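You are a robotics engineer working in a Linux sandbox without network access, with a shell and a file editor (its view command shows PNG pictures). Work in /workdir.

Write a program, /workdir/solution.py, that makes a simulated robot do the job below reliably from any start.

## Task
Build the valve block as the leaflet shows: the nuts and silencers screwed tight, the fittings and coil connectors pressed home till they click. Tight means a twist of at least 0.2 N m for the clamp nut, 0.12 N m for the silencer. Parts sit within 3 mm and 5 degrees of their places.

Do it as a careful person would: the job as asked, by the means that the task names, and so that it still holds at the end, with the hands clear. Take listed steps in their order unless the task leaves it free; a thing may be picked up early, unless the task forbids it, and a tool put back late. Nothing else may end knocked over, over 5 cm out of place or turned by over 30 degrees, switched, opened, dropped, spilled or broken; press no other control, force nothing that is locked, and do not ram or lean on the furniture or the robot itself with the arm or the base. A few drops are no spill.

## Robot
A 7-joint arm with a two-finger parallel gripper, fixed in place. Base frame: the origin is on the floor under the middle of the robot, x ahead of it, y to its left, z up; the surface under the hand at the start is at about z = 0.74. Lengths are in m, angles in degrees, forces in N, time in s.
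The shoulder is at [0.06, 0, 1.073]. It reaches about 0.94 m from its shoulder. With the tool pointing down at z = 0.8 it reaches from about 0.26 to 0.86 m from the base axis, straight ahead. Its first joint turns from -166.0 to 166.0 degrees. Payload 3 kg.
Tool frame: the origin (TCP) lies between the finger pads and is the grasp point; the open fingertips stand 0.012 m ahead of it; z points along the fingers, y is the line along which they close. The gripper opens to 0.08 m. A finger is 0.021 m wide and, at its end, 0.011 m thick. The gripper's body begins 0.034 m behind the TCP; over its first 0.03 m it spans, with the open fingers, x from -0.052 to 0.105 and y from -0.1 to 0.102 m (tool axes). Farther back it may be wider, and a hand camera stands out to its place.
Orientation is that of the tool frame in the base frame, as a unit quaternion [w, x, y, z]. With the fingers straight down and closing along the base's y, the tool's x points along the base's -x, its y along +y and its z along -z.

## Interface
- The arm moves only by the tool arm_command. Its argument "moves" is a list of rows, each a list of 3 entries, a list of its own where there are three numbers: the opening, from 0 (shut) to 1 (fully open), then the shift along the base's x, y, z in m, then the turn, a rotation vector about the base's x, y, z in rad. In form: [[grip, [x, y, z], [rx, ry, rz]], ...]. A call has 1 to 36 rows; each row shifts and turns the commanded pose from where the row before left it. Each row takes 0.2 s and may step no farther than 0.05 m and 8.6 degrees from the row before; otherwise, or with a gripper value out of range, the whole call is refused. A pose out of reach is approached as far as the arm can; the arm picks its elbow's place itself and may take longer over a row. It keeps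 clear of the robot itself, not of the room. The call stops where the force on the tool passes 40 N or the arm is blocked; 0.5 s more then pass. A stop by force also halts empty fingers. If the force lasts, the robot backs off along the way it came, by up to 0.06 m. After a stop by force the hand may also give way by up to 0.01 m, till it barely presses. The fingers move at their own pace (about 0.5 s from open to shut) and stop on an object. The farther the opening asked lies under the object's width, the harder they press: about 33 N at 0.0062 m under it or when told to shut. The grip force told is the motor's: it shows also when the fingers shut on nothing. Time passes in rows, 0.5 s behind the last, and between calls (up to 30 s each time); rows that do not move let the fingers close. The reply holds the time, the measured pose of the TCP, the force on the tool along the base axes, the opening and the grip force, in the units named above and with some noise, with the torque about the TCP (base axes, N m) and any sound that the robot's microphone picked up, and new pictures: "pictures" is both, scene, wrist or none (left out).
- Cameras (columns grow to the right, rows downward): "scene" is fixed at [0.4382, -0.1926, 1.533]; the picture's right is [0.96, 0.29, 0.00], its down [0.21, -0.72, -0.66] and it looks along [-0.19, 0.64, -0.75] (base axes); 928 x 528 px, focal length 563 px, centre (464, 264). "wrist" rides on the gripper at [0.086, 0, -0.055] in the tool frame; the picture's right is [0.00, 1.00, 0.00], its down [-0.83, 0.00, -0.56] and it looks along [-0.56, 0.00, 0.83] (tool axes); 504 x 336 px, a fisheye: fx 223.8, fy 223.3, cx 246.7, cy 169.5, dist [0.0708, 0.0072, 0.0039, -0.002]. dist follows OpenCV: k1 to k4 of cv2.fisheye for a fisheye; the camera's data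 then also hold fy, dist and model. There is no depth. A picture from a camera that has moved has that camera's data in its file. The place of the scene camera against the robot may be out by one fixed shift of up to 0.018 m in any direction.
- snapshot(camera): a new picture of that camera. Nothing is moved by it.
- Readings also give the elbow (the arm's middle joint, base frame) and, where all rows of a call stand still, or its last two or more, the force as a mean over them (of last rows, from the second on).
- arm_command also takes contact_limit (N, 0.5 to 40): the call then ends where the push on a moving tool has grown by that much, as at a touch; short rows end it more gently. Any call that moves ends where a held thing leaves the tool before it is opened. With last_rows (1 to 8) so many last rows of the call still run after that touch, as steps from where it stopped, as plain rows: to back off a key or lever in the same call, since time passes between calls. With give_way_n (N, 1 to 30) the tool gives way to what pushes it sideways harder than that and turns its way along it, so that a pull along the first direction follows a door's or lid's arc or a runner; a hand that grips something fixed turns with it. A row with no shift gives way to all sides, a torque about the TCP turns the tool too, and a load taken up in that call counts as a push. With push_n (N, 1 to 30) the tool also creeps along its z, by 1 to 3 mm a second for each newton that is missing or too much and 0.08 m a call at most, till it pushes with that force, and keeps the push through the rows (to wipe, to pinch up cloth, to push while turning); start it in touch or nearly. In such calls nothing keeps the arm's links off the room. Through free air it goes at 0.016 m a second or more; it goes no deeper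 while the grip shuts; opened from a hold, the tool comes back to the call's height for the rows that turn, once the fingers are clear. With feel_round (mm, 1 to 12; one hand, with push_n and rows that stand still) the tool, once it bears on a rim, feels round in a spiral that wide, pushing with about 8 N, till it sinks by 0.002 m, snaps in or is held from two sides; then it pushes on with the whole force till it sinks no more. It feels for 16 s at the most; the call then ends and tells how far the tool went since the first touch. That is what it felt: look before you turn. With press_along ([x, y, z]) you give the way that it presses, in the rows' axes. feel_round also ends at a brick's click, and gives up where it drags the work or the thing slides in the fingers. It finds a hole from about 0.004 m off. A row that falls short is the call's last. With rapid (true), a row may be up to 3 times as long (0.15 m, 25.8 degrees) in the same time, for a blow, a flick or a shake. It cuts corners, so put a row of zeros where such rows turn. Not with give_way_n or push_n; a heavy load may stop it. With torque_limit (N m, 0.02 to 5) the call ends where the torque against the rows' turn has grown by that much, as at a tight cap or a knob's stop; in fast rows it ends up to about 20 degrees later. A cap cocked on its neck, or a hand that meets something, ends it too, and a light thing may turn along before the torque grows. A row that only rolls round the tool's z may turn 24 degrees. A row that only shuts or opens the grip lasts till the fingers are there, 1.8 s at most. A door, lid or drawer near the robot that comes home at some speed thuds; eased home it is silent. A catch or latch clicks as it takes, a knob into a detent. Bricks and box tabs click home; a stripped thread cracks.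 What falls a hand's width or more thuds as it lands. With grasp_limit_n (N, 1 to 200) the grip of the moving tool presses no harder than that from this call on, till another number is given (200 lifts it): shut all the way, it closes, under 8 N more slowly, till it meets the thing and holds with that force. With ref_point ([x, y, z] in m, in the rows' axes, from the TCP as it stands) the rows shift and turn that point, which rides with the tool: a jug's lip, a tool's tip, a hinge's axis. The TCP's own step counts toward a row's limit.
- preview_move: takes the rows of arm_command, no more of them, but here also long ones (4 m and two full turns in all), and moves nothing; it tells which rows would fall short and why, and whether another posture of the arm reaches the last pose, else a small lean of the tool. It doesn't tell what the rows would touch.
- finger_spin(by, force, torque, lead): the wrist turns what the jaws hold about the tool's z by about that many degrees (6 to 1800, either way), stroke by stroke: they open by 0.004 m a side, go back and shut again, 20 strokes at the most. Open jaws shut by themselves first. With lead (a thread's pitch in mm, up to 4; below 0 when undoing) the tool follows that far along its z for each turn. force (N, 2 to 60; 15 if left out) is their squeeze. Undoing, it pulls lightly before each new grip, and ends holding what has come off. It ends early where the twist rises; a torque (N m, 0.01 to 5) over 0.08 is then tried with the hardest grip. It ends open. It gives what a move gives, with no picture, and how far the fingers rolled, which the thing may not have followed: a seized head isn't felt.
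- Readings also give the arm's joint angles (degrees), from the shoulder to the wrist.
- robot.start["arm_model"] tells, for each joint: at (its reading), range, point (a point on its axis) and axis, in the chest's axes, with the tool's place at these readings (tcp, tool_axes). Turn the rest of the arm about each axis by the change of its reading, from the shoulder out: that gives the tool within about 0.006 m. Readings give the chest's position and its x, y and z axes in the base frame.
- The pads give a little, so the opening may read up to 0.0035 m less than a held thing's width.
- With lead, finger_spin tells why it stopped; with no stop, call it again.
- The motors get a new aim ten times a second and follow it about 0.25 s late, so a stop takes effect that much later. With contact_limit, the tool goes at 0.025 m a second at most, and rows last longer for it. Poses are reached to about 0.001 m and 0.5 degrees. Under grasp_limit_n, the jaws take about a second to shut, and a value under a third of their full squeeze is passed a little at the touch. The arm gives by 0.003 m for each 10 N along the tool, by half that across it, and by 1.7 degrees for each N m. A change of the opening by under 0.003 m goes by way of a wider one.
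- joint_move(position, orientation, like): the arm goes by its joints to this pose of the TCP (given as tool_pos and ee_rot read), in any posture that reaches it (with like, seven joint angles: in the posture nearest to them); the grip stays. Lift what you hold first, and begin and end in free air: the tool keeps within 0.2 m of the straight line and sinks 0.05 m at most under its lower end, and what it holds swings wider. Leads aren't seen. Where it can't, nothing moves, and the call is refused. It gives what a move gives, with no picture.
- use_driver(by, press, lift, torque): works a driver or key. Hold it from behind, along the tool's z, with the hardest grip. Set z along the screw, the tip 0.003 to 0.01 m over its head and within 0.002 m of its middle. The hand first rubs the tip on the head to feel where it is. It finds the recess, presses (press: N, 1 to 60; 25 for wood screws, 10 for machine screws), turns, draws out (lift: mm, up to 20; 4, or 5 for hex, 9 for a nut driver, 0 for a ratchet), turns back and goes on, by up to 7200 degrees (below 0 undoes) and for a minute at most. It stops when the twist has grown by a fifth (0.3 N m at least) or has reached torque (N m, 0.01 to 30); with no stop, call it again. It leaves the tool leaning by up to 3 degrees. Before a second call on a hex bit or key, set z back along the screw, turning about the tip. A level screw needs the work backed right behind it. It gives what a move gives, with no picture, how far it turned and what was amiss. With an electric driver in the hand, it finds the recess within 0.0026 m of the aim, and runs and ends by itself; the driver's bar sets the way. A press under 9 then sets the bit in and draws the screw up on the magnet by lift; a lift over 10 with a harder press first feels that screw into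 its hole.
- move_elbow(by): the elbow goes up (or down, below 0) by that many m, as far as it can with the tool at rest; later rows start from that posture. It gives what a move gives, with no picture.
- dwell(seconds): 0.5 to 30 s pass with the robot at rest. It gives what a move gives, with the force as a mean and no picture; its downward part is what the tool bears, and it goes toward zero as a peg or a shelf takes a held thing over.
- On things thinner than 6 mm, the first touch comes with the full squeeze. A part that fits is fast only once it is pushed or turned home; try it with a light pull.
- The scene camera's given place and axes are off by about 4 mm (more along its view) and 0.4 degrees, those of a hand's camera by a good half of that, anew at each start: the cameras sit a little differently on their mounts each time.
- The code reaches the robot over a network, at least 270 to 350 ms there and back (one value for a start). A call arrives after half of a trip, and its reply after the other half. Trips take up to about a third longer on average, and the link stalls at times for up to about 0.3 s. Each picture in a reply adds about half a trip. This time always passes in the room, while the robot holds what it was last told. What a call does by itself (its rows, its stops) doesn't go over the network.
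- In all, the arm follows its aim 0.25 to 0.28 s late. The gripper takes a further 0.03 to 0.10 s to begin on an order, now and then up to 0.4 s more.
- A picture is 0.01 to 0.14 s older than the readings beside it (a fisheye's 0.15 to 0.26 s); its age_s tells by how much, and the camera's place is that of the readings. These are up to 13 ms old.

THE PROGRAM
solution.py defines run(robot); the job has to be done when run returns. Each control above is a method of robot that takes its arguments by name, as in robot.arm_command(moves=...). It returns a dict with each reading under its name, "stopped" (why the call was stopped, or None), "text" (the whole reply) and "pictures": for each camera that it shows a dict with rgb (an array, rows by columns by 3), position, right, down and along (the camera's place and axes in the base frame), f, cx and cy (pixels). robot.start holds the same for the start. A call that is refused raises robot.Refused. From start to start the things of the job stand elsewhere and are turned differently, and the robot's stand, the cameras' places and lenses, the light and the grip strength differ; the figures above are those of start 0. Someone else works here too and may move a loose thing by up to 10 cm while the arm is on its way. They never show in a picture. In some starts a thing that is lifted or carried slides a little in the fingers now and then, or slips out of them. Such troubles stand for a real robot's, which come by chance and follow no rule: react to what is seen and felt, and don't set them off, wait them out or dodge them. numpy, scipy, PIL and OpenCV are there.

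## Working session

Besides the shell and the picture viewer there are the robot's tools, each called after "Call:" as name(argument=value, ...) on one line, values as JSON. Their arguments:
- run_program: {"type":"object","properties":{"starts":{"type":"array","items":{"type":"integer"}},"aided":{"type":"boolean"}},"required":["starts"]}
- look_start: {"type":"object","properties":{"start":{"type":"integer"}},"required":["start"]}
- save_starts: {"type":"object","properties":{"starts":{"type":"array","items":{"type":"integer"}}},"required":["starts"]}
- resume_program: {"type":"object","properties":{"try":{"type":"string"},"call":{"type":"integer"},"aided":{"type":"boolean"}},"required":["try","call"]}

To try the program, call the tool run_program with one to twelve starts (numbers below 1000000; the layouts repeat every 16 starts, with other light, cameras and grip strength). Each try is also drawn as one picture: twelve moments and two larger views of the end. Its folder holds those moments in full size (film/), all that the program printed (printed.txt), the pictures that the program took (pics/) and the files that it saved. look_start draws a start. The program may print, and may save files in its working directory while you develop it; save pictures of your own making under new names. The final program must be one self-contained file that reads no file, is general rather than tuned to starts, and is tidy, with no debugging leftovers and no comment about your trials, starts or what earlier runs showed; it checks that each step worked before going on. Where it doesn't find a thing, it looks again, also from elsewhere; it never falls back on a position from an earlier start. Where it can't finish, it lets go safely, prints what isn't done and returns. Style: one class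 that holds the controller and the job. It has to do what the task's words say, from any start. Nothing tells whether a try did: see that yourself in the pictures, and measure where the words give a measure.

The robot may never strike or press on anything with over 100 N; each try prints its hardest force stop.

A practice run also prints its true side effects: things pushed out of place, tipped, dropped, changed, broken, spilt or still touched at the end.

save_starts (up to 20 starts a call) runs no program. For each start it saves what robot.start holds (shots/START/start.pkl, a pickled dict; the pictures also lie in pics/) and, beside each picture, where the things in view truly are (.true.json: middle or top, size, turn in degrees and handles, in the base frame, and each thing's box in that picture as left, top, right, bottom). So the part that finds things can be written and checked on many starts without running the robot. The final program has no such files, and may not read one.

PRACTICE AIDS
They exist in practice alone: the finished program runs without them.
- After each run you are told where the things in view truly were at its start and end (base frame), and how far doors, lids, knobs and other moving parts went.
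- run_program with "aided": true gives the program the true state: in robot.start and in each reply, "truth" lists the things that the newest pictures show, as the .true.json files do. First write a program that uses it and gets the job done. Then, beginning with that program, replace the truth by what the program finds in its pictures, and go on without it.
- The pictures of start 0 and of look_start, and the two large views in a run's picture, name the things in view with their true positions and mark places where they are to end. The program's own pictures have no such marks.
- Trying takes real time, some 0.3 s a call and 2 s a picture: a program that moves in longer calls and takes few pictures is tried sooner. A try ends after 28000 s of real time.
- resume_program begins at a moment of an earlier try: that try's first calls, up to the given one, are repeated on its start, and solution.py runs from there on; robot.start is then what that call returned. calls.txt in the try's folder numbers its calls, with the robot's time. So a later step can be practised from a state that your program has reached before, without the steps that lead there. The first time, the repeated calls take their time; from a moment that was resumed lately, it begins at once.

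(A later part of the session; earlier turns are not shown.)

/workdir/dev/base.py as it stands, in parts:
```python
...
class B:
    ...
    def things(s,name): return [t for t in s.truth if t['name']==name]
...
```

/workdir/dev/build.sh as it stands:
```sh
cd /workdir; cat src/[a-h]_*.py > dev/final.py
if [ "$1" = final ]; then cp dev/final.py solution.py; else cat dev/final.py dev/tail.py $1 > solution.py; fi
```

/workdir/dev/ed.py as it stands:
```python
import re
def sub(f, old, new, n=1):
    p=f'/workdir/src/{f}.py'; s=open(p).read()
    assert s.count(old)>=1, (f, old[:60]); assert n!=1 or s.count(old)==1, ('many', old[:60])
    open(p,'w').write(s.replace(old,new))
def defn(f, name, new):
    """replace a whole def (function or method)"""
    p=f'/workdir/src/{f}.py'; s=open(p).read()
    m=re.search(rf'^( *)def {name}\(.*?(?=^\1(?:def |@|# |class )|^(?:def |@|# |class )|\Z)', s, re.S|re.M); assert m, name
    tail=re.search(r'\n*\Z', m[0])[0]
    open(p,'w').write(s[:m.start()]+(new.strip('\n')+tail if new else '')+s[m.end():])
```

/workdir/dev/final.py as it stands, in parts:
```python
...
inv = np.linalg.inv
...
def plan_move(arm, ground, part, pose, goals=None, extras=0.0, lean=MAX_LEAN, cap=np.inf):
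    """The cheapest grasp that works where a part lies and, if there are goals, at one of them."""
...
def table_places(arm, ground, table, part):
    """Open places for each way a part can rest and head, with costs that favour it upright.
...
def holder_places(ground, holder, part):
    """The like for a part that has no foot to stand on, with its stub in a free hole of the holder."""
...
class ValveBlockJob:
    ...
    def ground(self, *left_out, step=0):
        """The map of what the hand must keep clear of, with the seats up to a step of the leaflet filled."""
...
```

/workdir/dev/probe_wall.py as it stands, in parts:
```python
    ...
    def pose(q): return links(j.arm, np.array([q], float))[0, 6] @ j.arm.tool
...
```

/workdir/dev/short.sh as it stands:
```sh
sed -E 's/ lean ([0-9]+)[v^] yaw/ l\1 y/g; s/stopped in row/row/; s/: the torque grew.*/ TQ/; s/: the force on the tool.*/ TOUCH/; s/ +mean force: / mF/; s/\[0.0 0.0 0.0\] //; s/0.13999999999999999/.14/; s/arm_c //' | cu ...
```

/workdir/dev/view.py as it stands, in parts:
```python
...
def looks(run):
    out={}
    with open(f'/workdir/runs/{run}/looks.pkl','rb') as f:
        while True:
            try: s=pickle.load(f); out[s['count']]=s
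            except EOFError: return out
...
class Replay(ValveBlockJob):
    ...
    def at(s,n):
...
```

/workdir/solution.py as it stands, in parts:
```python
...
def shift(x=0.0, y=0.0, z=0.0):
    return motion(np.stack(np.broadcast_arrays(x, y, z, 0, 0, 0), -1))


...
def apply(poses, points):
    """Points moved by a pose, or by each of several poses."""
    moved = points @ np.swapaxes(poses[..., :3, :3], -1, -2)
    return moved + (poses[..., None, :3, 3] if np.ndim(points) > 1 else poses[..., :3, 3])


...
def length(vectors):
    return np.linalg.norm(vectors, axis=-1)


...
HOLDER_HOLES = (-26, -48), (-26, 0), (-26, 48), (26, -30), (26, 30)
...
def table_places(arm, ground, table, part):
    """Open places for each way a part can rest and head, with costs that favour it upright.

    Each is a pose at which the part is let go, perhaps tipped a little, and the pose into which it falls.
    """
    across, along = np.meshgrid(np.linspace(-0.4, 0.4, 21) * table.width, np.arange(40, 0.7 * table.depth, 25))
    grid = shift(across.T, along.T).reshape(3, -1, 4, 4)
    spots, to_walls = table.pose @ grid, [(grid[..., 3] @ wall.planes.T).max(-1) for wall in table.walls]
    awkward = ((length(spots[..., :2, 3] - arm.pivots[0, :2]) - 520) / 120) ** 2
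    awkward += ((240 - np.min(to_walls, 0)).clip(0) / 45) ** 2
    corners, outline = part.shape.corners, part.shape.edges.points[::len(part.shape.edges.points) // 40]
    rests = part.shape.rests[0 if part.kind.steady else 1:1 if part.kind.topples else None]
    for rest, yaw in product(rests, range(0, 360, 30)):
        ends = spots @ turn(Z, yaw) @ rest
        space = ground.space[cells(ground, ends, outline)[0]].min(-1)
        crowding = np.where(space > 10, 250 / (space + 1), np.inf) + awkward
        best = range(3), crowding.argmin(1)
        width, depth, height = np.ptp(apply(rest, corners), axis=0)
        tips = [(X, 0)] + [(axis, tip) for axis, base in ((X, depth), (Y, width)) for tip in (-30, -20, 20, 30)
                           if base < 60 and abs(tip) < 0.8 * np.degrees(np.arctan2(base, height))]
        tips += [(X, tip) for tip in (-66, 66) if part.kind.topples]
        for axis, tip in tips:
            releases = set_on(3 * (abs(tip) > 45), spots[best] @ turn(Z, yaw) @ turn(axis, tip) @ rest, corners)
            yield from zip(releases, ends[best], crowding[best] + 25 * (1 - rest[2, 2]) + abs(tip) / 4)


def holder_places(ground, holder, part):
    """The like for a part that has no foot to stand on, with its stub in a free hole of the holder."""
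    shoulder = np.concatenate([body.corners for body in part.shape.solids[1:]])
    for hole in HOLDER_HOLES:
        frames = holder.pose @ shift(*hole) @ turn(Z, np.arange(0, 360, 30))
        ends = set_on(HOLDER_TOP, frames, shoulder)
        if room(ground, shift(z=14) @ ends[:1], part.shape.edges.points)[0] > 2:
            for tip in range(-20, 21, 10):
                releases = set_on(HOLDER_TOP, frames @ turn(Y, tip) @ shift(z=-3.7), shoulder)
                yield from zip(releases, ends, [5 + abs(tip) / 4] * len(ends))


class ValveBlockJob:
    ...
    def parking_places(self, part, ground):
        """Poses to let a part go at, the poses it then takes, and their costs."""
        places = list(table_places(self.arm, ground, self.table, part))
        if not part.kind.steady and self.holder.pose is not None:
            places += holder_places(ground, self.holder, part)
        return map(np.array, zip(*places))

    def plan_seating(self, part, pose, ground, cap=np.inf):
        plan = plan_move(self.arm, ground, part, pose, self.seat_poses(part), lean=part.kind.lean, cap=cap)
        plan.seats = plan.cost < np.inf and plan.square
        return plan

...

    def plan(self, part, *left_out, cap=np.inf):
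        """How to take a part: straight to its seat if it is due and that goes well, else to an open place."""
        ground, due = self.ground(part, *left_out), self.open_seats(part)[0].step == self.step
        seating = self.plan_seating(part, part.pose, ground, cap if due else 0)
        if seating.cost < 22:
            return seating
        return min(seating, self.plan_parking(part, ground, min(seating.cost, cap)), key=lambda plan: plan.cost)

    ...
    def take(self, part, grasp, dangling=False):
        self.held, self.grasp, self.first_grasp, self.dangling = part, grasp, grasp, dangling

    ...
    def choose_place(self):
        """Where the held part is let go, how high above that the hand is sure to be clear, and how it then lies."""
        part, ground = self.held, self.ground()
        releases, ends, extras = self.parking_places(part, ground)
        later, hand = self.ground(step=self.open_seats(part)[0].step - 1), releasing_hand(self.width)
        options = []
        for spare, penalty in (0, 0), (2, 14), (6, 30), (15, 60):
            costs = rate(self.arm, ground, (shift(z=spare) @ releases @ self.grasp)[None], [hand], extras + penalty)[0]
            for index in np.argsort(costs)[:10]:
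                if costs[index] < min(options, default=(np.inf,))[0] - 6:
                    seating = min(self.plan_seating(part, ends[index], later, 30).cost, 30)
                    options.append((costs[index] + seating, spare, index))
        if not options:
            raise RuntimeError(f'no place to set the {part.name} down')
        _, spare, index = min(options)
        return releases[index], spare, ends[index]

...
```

View /workdir/runs/046_start503/film.png

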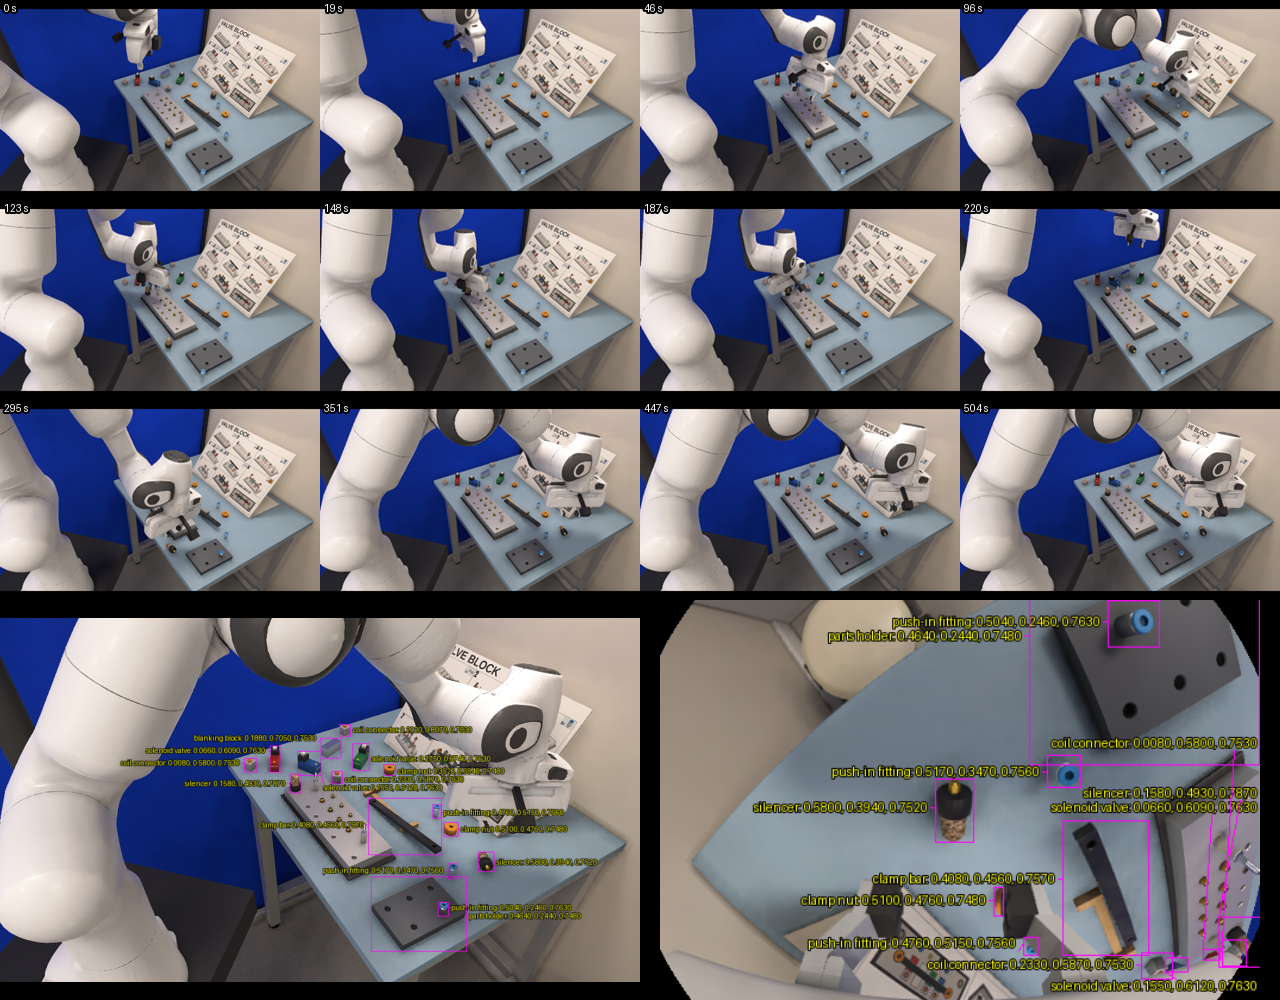

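```bash
cd /workdir; grep -v "^ *#\|settle" runs/046_start503/log.txt | grep -v "refit\|>plan\|let_go\|identify" | cut -c1-170 | sed -n '/seen3.62/,$p' | head -0; grep -n "^>choose" runs/046_start503/log.txt | tail -5; awk '/^>move/{n++} n>=6' runs/046_start503/log.txt | grep -v "settle\|refit\|>plan\|let_go\|^    [a-z]* *[a-z]* \[" | sh dev/short.sh 160 | head -150; grep -n "silencer" src/b_models.py; sed -n 100,149p src/b_models.py
```

```text
309:>choose
360:>choose
410:>choose
505:>choose
554:>choose
>move plan silencer cost 34.1 seats False w24/40 at [250.9 199.5 20.4] l30 y -210.2
 >inspect silencer [271.5 187.6 12.2] l90 y -210.2  40.400
  #182 375s 3x [0.0 0.0 55.9] r0 g31  -> [255.0 196.0 100.5] l1 y -210.1 F[-0.1 0.4 -0.1] Tz0.00 w31.6 g0  
  #183 376s joint   -> [250.9 199.4 100.0] l30 y -209.9 F[-0.6 -0.2 -1.0] Tz0.02 w31.6 g0  
  #184 378s 1x r0 g40  -> [251.0 199.4 100.0] l30 y -209.9 F[-0.1 -0.4 0.8] Tz-0.04 w40.4 g0 mF[-0.09, 0.03, -0.41]
  #185 look
    identify q0.65 seen1.18 [272.2 186.4 12.2] l90 y -210.6
  #186 380s 1x [0.0 0.0 12.2] r0 g40  -> [251.0 198.9 112.1] l30 y -210.1 F[-0.4 0.3 0.0] Tz-0.02 w40.4 g0  
  #187 383s joint   -> [251.6 199.5 112.8] l0 y 44.7 F[0.6 -0.2 0.6] Tz-0.01 w40.4 g0  
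  #188 look
  #189 388s joint   -> [251.1 199.6 112.2] l0 y -235.5 F[0.0 0.1 0.7] Tz0.03 w40.4 g0  
  #190 look
    identify q0.68 seen3.62 [272.2 186.5 12.2] l90 y -210.5
 <inspect  silencer [272.2 186.5 12.2] l90 y -210.5 cpu 3.3
 <plan plan silencer cost 34.1 seats False w24/40 at [251.7 198.6 20.4] l30 y -210.5 cpu 1.3
 >pick plan silencer cost 34.1 seats False w24/40 at [251.7 198.6 20.4] l30 y -210.5
  #191 392s joint   -> [251.9 198.4 112.7] l30 y -210.4 F[0.2 0.4 0.0] Tz-0.03 w40.4 g0  
  #192 394s 4x [0.0 0.0 -61.8] r0 g40  -> [252.0 199.2 51.2] l30 y -210.6 F[1.0 0.1 0.6] Tz0.02 w40.4 g0  
  #193 look
  #194 396s 2x [0.3 -0.2 -6.0] r0 g40  -> [251.5 198.7 45.1] l30 y -210.5 F[1.1 0.0 0.2] Tz0.01 w40.4 g0  
  #195 398s 5x [0.0 0.0 -24.0] r0 g40 conta=4.0 -> [251.3 198.4 20.4] l30 y -210.5 F[0.1 0.4 -0.2] Tz0.03 w40.4 g0  
  #196 399s 1x r0 g0  -> [251.3 198.4 20.4] l30 y -210.5 F[0.3 0.6 -0.1] Tz0.01 w23.5 g35 mF[0.29, 0.25, -0.09]
  #197 400s 3x [0.0 0.0 12.0] r0 g0 conta=10 -> [251.4 198.3 32.6] l30 y -210.5 F[0.4 0.8 -0.6] Tz0.03 w23.5 g35  
   grasp [16.9 -0.0 19.2] [-0.866 0.000 -0.500]
 >park
  >choose_place
  <choose_place release [245.5 59.4 12.7] l20 y 88.4 spare 0 end [245.5 58.2 8.0] l0 y 88.4 cpu 1.9
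  #198 404s 3x [0.0 0.0 67.6] r0 g0  -> [251.6 198.8 100.3] l30 y -210.4 F[-0.2 -0.5 0.5] Tz-0.02 w0.0 g24  
  MISHAP the silencer slipped out of the fingers
<move  plan silencer cost 34.1 seats False w24/40 at [250.9 199.5 20.4] l30 y -210.2 cpu 7.4
#199 406s 4x [0.0 0.0 20.0] r0 g7  -> [252.2 198.3 120.0] l30 y -210.5 F[-0.2 0.1 0.1] Tz0.03 w5.9 g0  
#200 406s 1x [0.0 0.0 19.7] r0 g7  -> [252.3 197.9 139.1] l30 y -210.5 F[0.5 -0.1 -0.7] Tz-0.03 w5.9 g0  
#201 408s 1x [-19.9 1.5 0.0] r0 g7  -> [236.7 185.4 139.0] l30 y -210.6 F[-0.5 0.6 0.9] Tz-0.01 w5.9 g0  
#202 410s 4x [0.0 0.0 75.0] r0 g7  -> [236.4 184.9 214.6] l30 y -210.6 F[-0.4 -0.2 -1.5] Tz-0.05 w5.9 g0  
#203 412s joint   -> [-35.4 10.2 215.0] l0 y -265.5 F[-0.1 -1.1 0.6] Tz0.01 w5.9 g0  
#204 look
#205 414s joint   -> [-167.2 -0.3 215.0] l0 y -264.5 F[-0.7 -0.4 1.3] Tz-0.02 w5.9 g0  
#206 look
#207 417s joint   -> [-171.8 146.4 215.0] l0 y -255.2 F[-1.0 -0.5 -0.2] Tz-0.01 w5.9 g0  
#208 look
#209 421s joint   -> [199.7 120.1 214.4] l0 y 61.2 F[-0.5 0.5 -0.5] Tz0.01 w5.9 g0  
#210 look
#211 424s joint   -> [165.5 -20.1 214.7] l0 y -264.4 F[-0.2 0.1 0.1] Tz-0.01 w5.9 g0  
#212 look
>survey 
   identify q0.80 seen2.70 [270.2 10.0 0.0] l0 y -1.5
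   identify q0.80 seen3.17 [82.4 121.1 11.5] l6 y 2.7
   identify q0.71 seen2.16 [20.4 135.4 -0.0] l0 y -180.1
   identify q0.71 seen2.28 [-269.1 -11.8 0.1] l0 y 60.1
   identify q0.66 seen2.43 [-166.6 182.2 0.1] l0 y 34.3
   identify q0.68 seen2.71 [-208.4 53.7 0.1] l0 y -243.4
   identify q0.64 seen3.04 [140.0 207.0 0.1] l0 y -149.8
   identify q0.66 seen2.81 [-98.1 222.1 0.1] l0 y -78.5
   identify q0.53 seen2.12 [271.5 187.4 16.2] l80 y -212.1
   identify q0.61 seen2.42 [-135.0 90.4 0.1] l0 y 54.7
   identify q0.64 seen1.43 [-289.5 -72.3 0.1] l0 y -245.4
   identify q0.55 seen1.86 [-311.9 225.1 0.1] l0 y 9.9
   identify q0.51 seen2.60 [235.4 120.6 0.0] l0 y -171.0
   identify q0.49 seen2.59 [88.1 210.6 -0.0] l0 y -87.4
   identify q0.50 seen2.07 [296.2 39.8 7.0] l1 y -139.6
   identify q0.55 seen2.03 [-250.4 143.2 0.1] l0 y -161.4
<survey   cpu 16.9
>choose
 <plan plan silencer cost inf seats False cpu 0.3
 <plan plan silencer cost 43.2 seats False w24/40 at [254.6 197.9 19.8] l10 y -212.1 cpu 1.7
<choose plan silencer cost 43.2 seats False w24/40 at [254.6 197.9 19.8] l10 y -212.1 cpu 2.0
>move plan silencer cost 43.2 seats False w24/40 at [254.6 197.9 19.8] l10 y -212.1
 >inspect silencer [271.5 187.4 16.2] l80 y -212.1  40.400
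  #213 446s joint   -> [254.6 198.3 140.0] l10 y -212.1 F[-0.3 0.5 0.2] Tz0.00 w5.9 g0  
  #214 448s 3x [0.0 0.0 -40.0] r0 g40  -> [255.0 198.1 100.2] l10 y -212.3 F[0.3 -0.1 -0.1] Tz0.01 w40.2 g0  
  #215 look
    identify q0.69 seen1.18 [271.8 187.0 16.2] l80 y -211.6
  #216 451s 1x [0.0 0.0 12.2] r0 g40  -> [254.8 197.8 112.2] l10 y -212.2 F[0.5 0.0 -0.4] Tz-0.02 w40.2 g0  
  #217 453s joint   -> [252.0 199.6 112.2] l0 y 64.5 F[0.1 -0.5 0.5] Tz0.00 w40.2 g0  
  #218 look
  #219 458s joint   -> [251.8 199.8 112.3] l0 y -215.3 F[-0.1 0.8 -0.2] Tz0.01 w40.2 g0  
  #220 look
    identify q0.70 seen3.54 [272.1 187.2 16.2] l80 y -210.9
 <inspect  silencer [272.1 187.2 16.2] l80 y -210.9 cpu 3.5
 <plan plan silencer cost 43.2 seats False w24/40 at [255.0 197.5 19.8] l10 y -210.9 cpu 2.1
 >pick plan silencer cost 43.2 seats False w24/40 at [255.0 197.5 19.8] l10 y -210.9
  #221 463s joint   -> [254.8 197.5 112.7] l10 y -211.0 F[0.5 0.3 -0.3] Tz-0.01 w40.2 g0  
  #222 464s 4x [0.0 0.0 -62.4] r0 g40  -> [255.3 197.1 49.8] l10 y -211.0 F[-0.2 0.4 0.5] Tz-0.01 w40.2 g0  
  #223 look
  #224 466s 2x [-0.3 0.3 -6.0] r0 g40  -> [255.1 197.3 43.7] l10 y -211.0 F[1.0 -0.8 0.4] Tz-0.02 w40.2 g0  
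  #225 468s 5x [0.0 0.0 -24.0] r0 g40 conta=4.0 -> [255.2 197.5 19.5] l10 y -211.0 F[0.4 0.4 0.6] Tz0.01 w40.2 g0  
  #226 469s 1x r0 g0  -> [255.1 197.6 19.8] l10 y -211.0 F[0.3 0.3 -0.1] Tz0.02 w23.4 g35 mF[0.23, 0.2, 0.11]
  #227 471s 3x [0.0 0.0 12.0] r0 g0 conta=10 -> [255.0 197.4 31.5] l10 y -211.0 F[-0.4 -0.4 -0.5] Tz0.03 w23.4 g35  
   grasp [18.6 0.0 6.9] [-1.000 0.000 0.000]
 >park
  >choose_place
  <choose_place release [271.2 187.7 12.2] l90 y -210.1 spare 0 end [271.2 187.7 12.2] l90 y -210.1 cpu 1.4
  #228 474s 1x [0.0 0.0 12.3] r0 g0  -> [254.3 196.7 44.2] l10 y -211.0 F[-0.1 1.0 -1.0] Tz0.01 w23.4 g35  
  #229 475s joint   -> [255.3 197.1 44.1] l0 y -210.0 F[-0.5 0.9 -0.5] Tz0.00 w23.4 g34  
  #230 look
  #231 477s 3x [0.4 -1.0 -13.2] r1 g0 conta=3 -> [256.1 197.0 30.5] l1 y -210.2 F[-1.1 0.9 -0.5] Tz-0.01 w23.4 g35  
  #232 480s 11x [0.0 0.0 -17.0] r0 g0 conta=2 -> [256.1 196.7 19.3] l1 y -210.2 F[0.8 0.8 0.1] Tz0.01 w23.4 g35 STOP row 9 TOUCH
   #233 481s 1x r0 g31  -> [256.1 196.7 19.3] l1 y -210.2 F[-1.3 -0.6 1.4] Tz0.02 w31.3 g0 mF[0.03, -0.01, 0.0]
   #234 483s 5x [0.0 0.0 25.0] r0 g31  -> [256.0 196.8 44.3] l1 y -210.2 F[0.0 -0.6 0.2] Tz0.01 w31.3 g0  
<move  plan silencer cost 43.2 seats False w24/40 at [254.6 197.9 19.8] l10 y -212.1 cpu 8.0
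>choose
 <plan plan silencer cost inf seats False cpu 0.6
 <plan plan silencer cost 34.1 seats False w24/40 at [250.7 199.6 20.4] l30 y -210.1 cpu 1.6
<choose plan silencer cost 34.1 seats False w24/40 at [250.7 199.6 20.4] l30 y -210.1 cpu 2.2
>move plan silencer cost 34.1 seats False w24/40 at [250.7 199.6 20.4] l30 y -210.1
 >inspect silencer [271.2 187.7 12.2] l90 y -210.1  40.400
  #235 487s 3x [0.0 0.0 55.7] r0 g31  -> [256.3 196.8 100.6] l1 y -210.3 F[-0.1 -0.1 -0.6] Tz0.04 w31.3 g0  
  #236 488s joint   -> [250.9 200.4 100.3] l30 y -210.1 F[0.5 0.3 -0.7] Tz0.00 w31.3 g0  
  #237 490s 1x r0 g40  -> [251.0 200.3 100.3] l30 y -210.1 F[0.6 0.1 0.6] Tz0.00 w40.5 g0 mF[0.04, 0.15, 0.07]
  #238 look
    identify q0.65 seen1.16 [267.0 184.3 16.2] l80 y -214.6
  #239 493s 1x [0.0 0.0 12.2] r0 g40  -> [250.8 199.8 111.7] l30 y -210.0 F[0.6 -0.7 -0.5] Tz-0.03 w40.5 g0  
  #240 496s joint   -> [251.1 199.5 112.6] l0 y 44.7 F[0.6 -0.6 0.2] Tz-0.01 w40.5 g0  
  #241 look
  #242 500s joint   -> [251.0 200.0 112.2] l0 y -235.3 F[1.0 0.0 -0.7] Tz0.02 w40.5 g0  
  #243 look
    identify q0.70 seen3.41 [266.9 184.2 16.2] l80 y -213.8
 <inspect  silencer [266.9 184.2 16.2] l80 y -213.7 cpu 3.1
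 <plan plan silencer cost 43.2 seats False w24/40 at [250.3 195.2 19.8] l10 y -213.7 cpu 1.6
 >pick plan silencer cost 43.2 seats False w24/40 at [250.3 195.2 19.8] l10 y -213.7
  #244 504s joint   -> [250.4 195.5 112.4] l10 y -213.5 F[-0.9 -0.4 0.0] Tz0.01 w40.5 g0  
<move  plan silencer cost 34.1 seats False w24/40 at [250.7 199.6 20.4] l30 y -210.1 cpu 4.8
Traceback (most recent call last):
  File "solution.py", line 1914, in run
    try: _job.finish()
         ~~~~~~~~~~~^^
  File "solution.py", line 1824, in finish
    self.build()
    ~~~~~~~~~~^^
  File "solution.py", line 1805, in build
    self.advance()
    ~~~~~~~~~~~~^^
  File "solution.py", line 1779, in advance
    self.move(plan)
    ~~~~~~~~~^^^^^^
  File "solution.py", line 1887, in method
    r = getattr(_Job, name)(s, *a, **k); return r
  File "solution.py", line 1754, in move
    self.pick(plan)
    ~~~~~~~~~^^^^^^
  File "solution.py", line 1887, in method
    r = getattr(_Job, name)(s, *a, **k); return r
  File "solution.py", line 1514, in pick
    self.go(plan.start @ plan.approach, 30, plan.opening)
    ~~~~~~~^^^^^^^^^^^^^^^^^^^^^^^^^^^^^^^^^^^^^^^^^^^^^^
  File "solution.py", line 1180, in go
    self.glide(stop, 80)
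    ~~~~~~~~~~^^^^^^^^^^
  File "solution.py", line 1121, in glide
    stopped = self.call('arm_command', moves=[row] * min(36, rows - first), **limits)
131:    silencer = [rod('brass', 3.5, 0, 9), rod('black', 12.2, 9, 24.3), rod('bronze', 10.1, 24.3, 46.5, top=8.1)]
145:        'silencer': make_shape(silencer, 'bronze', [*round_rests, (Y, 100)], is_round=True),
    return np.float32(points.swapaxes(1, 2)), faces.colour[spots], np.c_[areas.sum(1), lengths.sum(1)]


def make_shape(solids, key, rests=(), step=2.0, doubt=0.42, stress=1, is_round=False, slopes=False):
    """A thing's model.

    It has a key colour, which may be stressed, ways to rest besides upright, and a rating that is too poor.
    """
    corners = np.concatenate([body.corners for body in solids])
    middle, half = (corners.min(0) + corners.max(0)) / 2, np.ptp(corners, axis=0) / 2
    rests = np.array([np.eye(4)] + [turn(*rest) for rest in rests]) @ shift(*-middle)
    rests[:, 2, 3] -= apply(rests, corners)[..., 2].min(1)
    shape = Record(solids=solids, corners=corners, middle=middle, radius=length(half), rests=rests,
                   marks=middle + np.outer([1, -1], Z * length(half) if is_round else half),
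                   faces=face_points(solids, 600), edges=edge_points(solids, step),
                   key=SHADE[key], doubt=doubt, is_round=is_round, slopes=slopes)
    shape.faces.size[shape.faces.colour == shape.key] *= stress
    eyes = np.split(middle + SIGHTS * (150 + shape.radius), 20)
    shape.probes = [np.concatenate(column) for column in zip(*(probe(shape, some, 40) for some in eyes))]
    return shape


def make_shapes():
    """All things on the table, in the order in which they are looked for."""
    block_rests = (Y, 90), (Y, -90), (X, 90), (X, -90)
    round_rests = (Y, 90), (Y, 180)
    sheet = solid('light', list(product((-210, 210), (-2, 2), (0, 328))) @ turn(X, 36)[:3, :3])
    bar = [box('dark', 215.7, 15.9, 0, 9.7)] + [rod('black', 3.5, -0.1, 9.8, x) for x, _ in STUDS]
    rest = [box('wood', 9.5, 44, 0, 12, -70), box('wood', 9.5, 44, 0, 12, 70), box('wood', 130, 11.5, 0, 4)]
    holder = [box('dark', 92, 136, 0, HOLDER_TOP)]
    holder += [rod('black', 5.3, HOLDER_TOP, HOLDER_TOP + 0.05, *hole) for hole in HOLDER_HOLES]
    silencer = [rod('brass', 3.5, 0, 9), rod('black', 12.2, 9, 24.3), rod('bronze', 10.1, 24.3, 46.5, top=8.1)]
    nut = [rod('orange', 13.5, 0, 16, top=12.9), rod('brass', 5.2, 16, 16.1), rod('black', 3.3, -0.1, 16.2)]
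    connector = [box('grey', 21.5, 21.5, 0, 21.4), rod('orange', 5.7, 21.4, 26), box('black', 12, 12, -0.1, 0)]
    fitting = [rod('mirror', 3.6, 0, 10.5), rod('mirror', 6.8, 10.5, 26.5), rod('light', 6.8, 26.5, 29.3, top=5.5),
               rod('cyan', 7, 29.3, 31.9), rod('blue', 2.9, 31.9, 32)]
    return {
        'leaflet': make_shape([sheet], 'light', step=5),
        'manifold': make_shape(manifold_solids(), 'light', step=4, doubt=0.55),
        'holder': make_shape(holder, 'dark', step=4, doubt=0.6),
        'clamp bar': make_shape(bar, 'dark', [(X, 90)], doubt=0.6, slopes=True),
        'rest': make_shape(rest, 'wood', doubt=0.35),
        **{f'{colour} valve': make_shape(valve_solids(colour), colour, [*block_rests, (X, 157)])
           for colour in ('red', 'green', 'blue')},
        'nut': make_shape(nut, 'orange', round_rests, is_round=True),
        'silencer': make_shape(silencer, 'bronze', [*round_rests, (Y, 100)], is_round=True),
        'connector': make_shape(connector, 'grey', round_rests),
        'fitting': make_shape(fitting, 'cyan', round_rests, doubt=0.29, stress=5, is_round=True),
        'blanking block': make_shape(block_solids('mirror'), 'mirror', [*block_rests, (Y, 180)]),
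    }
```

```bash
cd /workdir/dev; cat > w1.py <<'E'
from view import *
import time
r=Replay('046_start503')
for n in (212,220,243):
    ks=[k for k in r.looks if k>=n]; r.at(ks[0] if n!=212 else 215)
    part=[t for t in r.things if t.name=='silencer' and not t.seat][0]
    if n==243:
        part.pose=r.manifold.pose@inv(r.manifold.pose)@part.pose
    g=r.ground(part)
    rel,ends,c=map(np.array,zip(*holder_places(g,r.holder,part)))
    t=time.time(); p=plan_move(r.arm,g,part,part.pose,rel,c+12)
    print(n,'axis z',part.pose[2,2].round(2),'holder cost',p.cost, time.time()-t, p.cost<np.inf and (np.degrees(np.arccos(-(p.start@p.approach)[2,2])).round(), p.width))
r.at(220); part=[t for t in r.things if t.name=='silencer' and not t.seat][0]
g=r.ground(part); rel,ends,c=map(np.array,zip(*holder_places(g,r.holder,part)))
pl=list(table_places(r.arm,g,r.table,part)); seen=[]
for R,E,cost in sorted(pl,key=lambda x:x[2]):
    if abs(E[2,2]+0.17)<0.05 and np.allclose(R,E,atol=.3) and cost<np.inf:
        t=time.time(); p=plan_move(r.arm,g,part,E,rel,c+12,cap=50)
        print(E[:2,3].round(), np.degrees(np.arctan2(E[1,2],E[0,2])).round(), round(cost,1), round(p.cost,1), round(time.time()-t,2))
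E
OMP_NUM_THREADS=1 timeout 200 python w1.py
```

```text
212 axis z -0.17 holder cost 46.41947716686808 1.6833264827728271 (np.float64(40.0), np.float64(24.4))
220 axis z -0.17 holder cost 46.41947716686808 1.330524206161499 (np.float64(40.0), np.float64(24.4))
Traceback (most recent call last):
  File "/workdir/dev/w1.py", line 5, in <module>
    ks=[k for k in r.looks if k>=n]; r.at(ks[0] if n!=212 else 215)
                                     ~~~~^^^^^^^^^^^^^^^^^^^^^^^^^^
  File "/workdir/dev/view.py", line 30, in at
    return s.look()
           ~~~~~~^^
  File "/workdir/dev/final.py", line 1249, in look
    view = make_view(self.robot.snapshot(camera='wrist')['pictures']['wrist'], self.mount)
                     ~~~~~~~~~~~~~~~~~~~^^^^^^^^^^^^^^^^
  File "/workdir/dev/view.py", line 20, in <lambda>
    super().__init__(Record(Refused=KeyError,start=pickle.load(open(f'/workdir/runs/{run}/start.pkl','rb')),snapshot=lambda camera:{'pictures':{'wrist':picture(run,list(s.looks).index(s.n))}}))
                                                                                                                                                        ~~~~~~~^^^^^^^^^^^^^^^^^^^^^^^^^^^^^^
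  File "/workdir/dev/view.py", line 15, in picture
    d=f'/workdir/runs/{run}/pics/'; f=sorted((x for x in os.listdir(d) if x.endswith('wrist.json')),key=lambda x:int(x.split('_')[0]))[k+1]
                                      ~~~~~~~~~~~~~~~~~~~~~~~~~~~~~~~~~~~~~~~~~~~~~~~~~~~~~~~~~~~~~~~~~~~~~~~~~~~~~~~~~~~~~~~~~~~~~~~~^^^^^
IndexError: list index out of range
```

```bash
cd /workdir/dev; cat > w1.py <<'E'
from view import *
import time
r=Replay('046_start503')
r.at(220); part=[t for t in r.things if t.name=='silencer' and not t.seat][0]
g=r.ground(part); rel,ends,c=map(np.array,zip(*holder_places(g,r.holder,part)))
pl=list(table_places(r.arm,g,r.table,part)); k=0
for R,E,cost in sorted(pl,key=lambda x:x[2]):
    if abs(E[2,2]+0.17)<0.05 and np.allclose(R,E,atol=.01) and cost<np.inf:
        t=time.time(); p=plan_move(r.arm,g,part,E,rel,c+12,cap=60)
        print(E[:2,3].round(), np.degrees(np.arctan2(E[1,2],E[0,2])).round(), round(cost,1), round(p.cost,1), round(time.time()-t,2), flush=True)
        k+=1
        if k>17: break
E
OMP_NUM_THREADS=1 timeout 100 python w1.py; cd ..; for d in runs/041_* runs/036_*; do n=$(grep -c "^>move plan \(silencer\|fitting\).*seats False" $d/log.txt); [ $n -gt 0 ] && echo $d $(grep "^>move plan \(silencer\|fitting\).*seats False" $d/log.txt | awk '{printf "%s:%s ", $3,$5}'); done
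```

```text
[600. 376.] 135.0 34.4 inf 0.78
[590. 371.] 105.0 34.6 inf 1.12
[578. 415.] -75.0 34.6 36.6 1.33
[568. 409.] -45.0 34.7 33.8 0.52
[620. 389.] -135.0 34.9 inf 1.25
[562. 398.] -15.0 34.9 33.5 0.5
[579. 404.] 15.0 34.9 inf 0.28
[578. 370.] 75.0 35.0 34.1 0.49
[587. 357.] 45.0 35.0 35.9 1.99
[624. 404.] 165.0 35.0 49.0 1.14
[590. 415.] -105.0 35.1 40.7 0.98
[626. 379.] -165.0 35.1 37.9 1.08
[390. 585.] -45.0 36.2 48.3 0.81
[412. 547.] 105.0 36.3 inf 0.34
[400. 591.] -75.0 36.4 inf 0.59
[422. 553.] 135.0 36.5 59.0 1.45
[384. 575.] -15.0 36.9 inf 0.28
[420. 527.] 75.0 37.0 inf 1.4
runs/041_start401 silencer:31.8 silencer:45.0 silencer:39.5 silencer:39.5
runs/041_start403 fitting:59.0 fitting:38.4
runs/041_start409 silencer:45.3 silencer:33.5 silencer:33.5 fitting:61.7
runs/041_start411 silencer:33.6 silencer:33.8
runs/041_start412 silencer:34.0
runs/041_start416 silencer:33.0 silencer:32.4
runs/041_start421 silencer:33.6
runs/036_start403 fitting:48.5
runs/036_start405 silencer:33.6
runs/036_start407 silencer:36.9 silencer:33.4
runs/036_start411 silencer:33.6 silencer:33.8
```

```bash
cd /workdir/dev; cat > e7.py <<'E'
from ed import *
sub('g_plan', "    rests = part.shape.rests[0 if part.kind.steady else 1:1 if part.kind.topples else None]\n",
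 "    awkward += 10 * (not part.kind.steady)\n    rests = part.shape.rests[0 if part.kind.steady else 1:1 if part.kind.topples else None]\n")
sub('g_plan', "    for hole in HOLDER_HOLES:\n        frames", "    for hole in () if part.kind.steady or holder.pose is None else HOLDER_HOLES:\n        frames")
sub('h_job', '''        """Poses to let a part go at, the poses it then takes, and their costs."""
        places = list(table_places(self.arm, ground, self.table, part))
        if not part.kind.steady and self.holder.pose is not None:
            places += holder_places(ground, self.holder, part)
        return map(np.array, zip(*places))
''', '''        """Poses to let a part go at, the poses it then takes, and their costs, high if it would lie as before."""
        places = [*table_places(self.arm, ground, self.table, part), *holder_places(ground, self.holder, part)]
        releases, ends, costs = map(np.array, zip(*places))
        unmoved = length(apply(ends, part.shape.marks) - apply(part.pose, part.shape.marks)).max(1) < 25
        return releases, ends, costs + 15 * unmoved
''')
sub('h_job', '''    def plan(self, part, *left_out, cap=np.inf):
''', '''    def onward_cost(self, part, pose, ground):
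        """What the next move from a pose will cost: to the seat or, for a part that has to be stood up, the holder."""
        places = [] if pose[2, 2] > 0.9 else list(holder_places(ground, self.holder, part))
        if not places:
            return min(self.plan_seating(part, pose, ground, 30).cost, 30)
        releases, _, costs = map(np.array, zip(*places))
        return min(plan_move(self.arm, ground, part, pose, releases, costs, cap=35).cost, 35)

    def plan(self, part, *left_out, cap=np.inf):
''')
sub('h_job', '''                    seating = min(self.plan_seating(part, ends[index], later, 30).cost, 30)
                    options.append((costs[index] + seating, spare, index))
''', '''                    options.append((costs[index] + self.onward_cost(part, ends[index], later), spare, index))
''')
E
python e7.py; cd ..; sh dev/build.sh final; awk 'length>120' solution.py | wc -l; cd dev; cat > w2.py <<'E'
from view import *
import time
def ax(E): return E[:3,3].round(), 'axis', E[:3,2].round(2)
for run in sys.argv[1:]:
    r=Replay(run); r.robot.snapshot=None
    r.look=lambda:None
    prev=None
    for n,st in r.looks.items():
        if st['held'] is None or st['table'] is None: prev=n; continue
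        name=st['things'][st['held']][0]
        if prev is None or name not in('silencer','fitting'): prev=None; continue
        grasp=st['grasp']; r.at(prev); part=r.things[st['held']]; prev=None
        if part.pose[2,2]>0.9: continue
        t=time.time(); plan=r.plan(part)
        print(run,n,name,*ax(part.pose),'plan',round(plan.cost,1),round(time.time()-t,1),end=' ')
        if plan.cost==np.inf: print(); continue
        r.st=dict(r.st,tool=shift(z=12)@plan.start@plan.approach); r.width=plan.width; r.take(part,plan.grasp)
        t=time.time(); R,spare,E=r.choose_place()
        print('->',*ax(E),'spare',spare,round(time.time()-t,1),'onward',round(r.onward_cost(part,E,r.ground()),1),flush=True)
E
export OMP_NUM_THREADS=1; (timeout 150 python w2.py 046_start503 041_start401 041_start416 > /tmp/a.txt 2>&1 &  timeout 150 python w2.py 041_start409 041_start403 041_start411 036_start407 > /tmp/b.txt 2>&1; wait); cat /tmp/a.txt /tmp/b.txt
```

```text
0
046_start503 154 silencer [346. 223.  16.] axis [-0.76  0.63 -0.17] plan 53.9 2.9 -> [578. 370.  12.] axis [0.26 0.97 0.  ] spare 0 11.4 onward 19.5
046_start503 177 silencer [589. 372.  16.] axis [-0.27  0.95 -0.17] plan 53.7 2.6 -> [587. 356.  12.] axis [0.71 0.71 0.  ] spare 0 11.8 onward 19.5
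046_start503 230 silencer [590. 369.  16.] axis [-0.24  0.95 -0.17] plan 53.7 2.8 -> [587. 356.  12.] axis [0.71 0.71 0.  ] spare 0 13.0 onward 19.5
041_start401 73 silencer [573. 153.  12.] axis [ 0.66 -0.75 -0.  ] plan 31.8 1.3 -> [529. 236.   8.] axis [ 0. -0.  1.] spare 0 2.6 onward 1.2
041_start401 172 silencer [693. 301.  16.] axis [ 0.85  0.5  -0.17] plan 55.7 1.6 -> [641. 268.  12.] axis [0.7  0.71 0.  ] spare 0 14.5 onward 19.5
041_start401 195 silencer [653. 263.  16.] axis [ 0.25  0.95 -0.17] plan 54.5 1.7 -> [600. 255.  12.] axis [ 0.97 -0.25  0.  ] spare 0 13.8 onward 19.7
041_start401 221 silencer [652. 262.  12.] axis [0.25 0.97 0.  ] plan 39.5 2.8 -> [529. 236.   8.] axis [0. 0. 1.] spare 0 2.5 onward 2.0
041_start416 111 silencer [324. 445.  16.] axis [ 0.44 -0.88 -0.17] plan 74.8 1.7 -> [509. 364.  12.] axis [0.71 0.71 0.  ] spare 0 13.2 onward 19.5
041_start416 134 silencer [535. 400.  16.] axis [-0.31 -0.93 -0.17] plan 51.7 2.3 -> [472. 253.   8.] axis [ 0. -0.  1.] spare 0 2.2 onward 1.5
041_start416 161 silencer [520. 401.  16.] axis [ 0.25 -0.95 -0.17] plan 34.4 1.0 -> [496. 204.   8.] axis [ 0. -0.  1.] spare 0 2.5 onward 1.5
041_start409 138 silencer [543.  16.  16.] axis [ 0.88 -0.45 -0.17] plan 55.3 1.5 -> [492. -14.  12.] axis [1. 0. 0.] spare 0 15.4 onward 19.5
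041_start409 161 silencer [560.  -9.  16.] axis [-0.98 -0.07 -0.17] plan 52.9 6.9 -> [492. -14.  12.] axis [1. 0. 0.] spare 0 16.7 onward 19.5
```

```bash
cd /workdir/dev; export OMP_NUM_THREADS=1; (timeout 70 python w2.py 041_start403 > /tmp/a.txt 2>&1; echo rc $? >> /tmp/a.txt) &  (timeout 70 python w2.py 041_start411 036_start407 > /tmp/b.txt 2>&1; echo rc $? >> /tmp/b.txt); wait; cat /tmp/a.txt /tmp/b.txt; grep "^>move plan\|^<choose" ../runs/041_start409/log.txt | grep "False" | cut -c1-150
```

```text
rc 0
041_start411 113 silencer [492. 250.  16.] axis [-0.79 -0.59 -0.17] plan 55.2 5.9 -> [555. 426.  12.] axis [0.97 0.25 0.  ] spare 0 10.2 onward 19.6
041_start411 138 silencer [596. 443.  16.] axis [-0.73 -0.66 -0.17] plan 39.1 1.3 -> [568. 255.   8.] axis [0. 0. 1.] spare 0 2.6 onward 2.0
036_start407 134 silencer [462. 561.  16.] axis [ 0.38 -0.91 -0.17] plan 56.5 1.0 -> [562. 399.  12.] axis [ 0.97 -0.26  0.  ] spare 0 20.8 onward 20.0
036_start407 158 silencer [580. 412.  16.] axis [ 0.25 -0.95 -0.17] plan 36.1 2.1 -> [445. 263.   8.] axis [ 0. -0.  1.] spare 0 2.6 onward 1.7
rc 0
<choose plan silencer cost 45.3 seats False w24/40 at [256.9 217.5 19.8] lean 10v yaw 63.9 cpu 1.5
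>move plan silencer cost 45.3 seats False w24/40 at [256.9 217.5 19.8] lean 10v yaw 63.9
<choose plan silencer cost 33.5 seats False w24/40 at [278.6 197.1 17.1] lean 20v yaw 89.9 cpu 3.2
>move plan silencer cost 33.5 seats False w24/40 at [278.6 197.1 17.1] lean 20v yaw 89.9
<choose plan silencer cost 33.5 seats False w24/40 at [278.6 197.1 17.1] lean 20v yaw 89.9 cpu 2.3
>move plan silencer cost 33.5 seats False w24/40 at [278.6 197.1 17.1] lean 20v yaw 89.9
<choose plan fitting cost 61.7 seats False w14/30 at [167.2 -105.7 31.9] lean 28v yaw -258.5 cpu 68.3
>move plan fitting cost 61.7 seats False w14/30 at [167.2 -105.7 31.9] lean 28v yaw -258.5
>move plan clamp bar cost 20.5 seats False w16/32 at [-11.4 117.9 24.8] lean 0v yaw -180.8
<choose plan blue valve cost 18.7 seats False w21/37 at [-301.2 158.6 40.6] lean 0v yaw -183.3 cpu 15.8
>move plan blue valve cost 18.7 seats False w21/37 at [-301.2 158.6 40.6] lean 0v yaw -183.3
```

```bash
cd /workdir; sh dev/build.sh final; python -m py_compile solution.py && echo ok; awk 'length>120' solution.py | wc -l; diff dev/bak/solution_042.py solution.py; grep -c "^class " solution.py; grep -n "open(\|pickle\|truth" solution.py; cp solution.py dev/bak/solution_047.py
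```

```text
ok
0
1030a1031
>     awkward += 10 * (not part.kind.steady)
1049c1050
<     for hole in HOLDER_HOLES:
---
>     for hole in () if part.kind.steady or holder.pose is None else HOLDER_HOLES:
1438,1442c1439,1443
<         """Poses to let a part go at, the poses it then takes, and their costs."""
<         places = list(table_places(self.arm, ground, self.table, part))
<         if not part.kind.steady and self.holder.pose is not None:
<             places += holder_places(ground, self.holder, part)
<         return map(np.array, zip(*places))
---
>         """Poses to let a part go at, the poses it then takes, and their costs, high if it would lie as before."""
>         places = [*table_places(self.arm, ground, self.table, part), *holder_places(ground, self.holder, part)]
>         releases, ends, costs = map(np.array, zip(*places))
>         unmoved = length(apply(ends, part.shape.marks) - apply(part.pose, part.shape.marks)).max(1) < 25
>         return releases, ends, costs + 15 * unmoved
1454a1456,1463
>     def onward_cost(self, part, pose, ground):
>         """What the next move from a pose will cost: to the seat or, for a part that has to be stood up, the holder."""
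>         places = [] if pose[2, 2] > 0.9 else list(holder_places(ground, self.holder, part))
>         if not places:
>             return min(self.plan_seating(part, pose, ground, 30).cost, 30)
>         releases, _, costs = map(np.array, zip(*places))
>         return min(plan_move(self.arm, ground, part, pose, releases, costs, cap=35).cost, 35)
> 
1470a1480,1496
>     def leans_on_holder(self, part):
>         """Whether a part that topples easily is right against the holder, yet not in one of its holes."""
>         if part.kind.steady or self.holder.pose is None:
>             return False
>         points = apply(inv(self.holder.pose) @ part.pose, part.shape.faces.points)
>         planes = self.holder.shape.solids[0].planes
>         in_hole = length(points[:, :2].mean(0) - np.array(HOLDER_HOLES)).min() < 5
>         return (points @ planes[:, :3].T + planes[:, 3]).max(1).min() < 4 and not in_hole
> 
>     def free_holder_first(self, plan):
>         """The plan or, if it may jolt the holder, one that first takes away a part which would then fall over."""
>         if not plan.seats and not plan.part.kind.steady and not self.leans_on_holder(plan.part):
>             for part in filter(self.leans_on_holder, self.loose_parts()):
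>                 if len(part.failures) < 2 and (first := self.plan(part)).cost < np.inf:
>                     return first
>         return plan
> 
1479c1505
<                 return best
---
>                 return self.free_holder_first(best)
1528,1529c1554
<                     seating = min(self.plan_seating(part, ends[index], later, 30).cost, 30)
<                     options.append((costs[index] + seating, spare, index))
---
>                     options.append((costs[index] + self.onward_cost(part, ends[index], later), spare, index))
1
```

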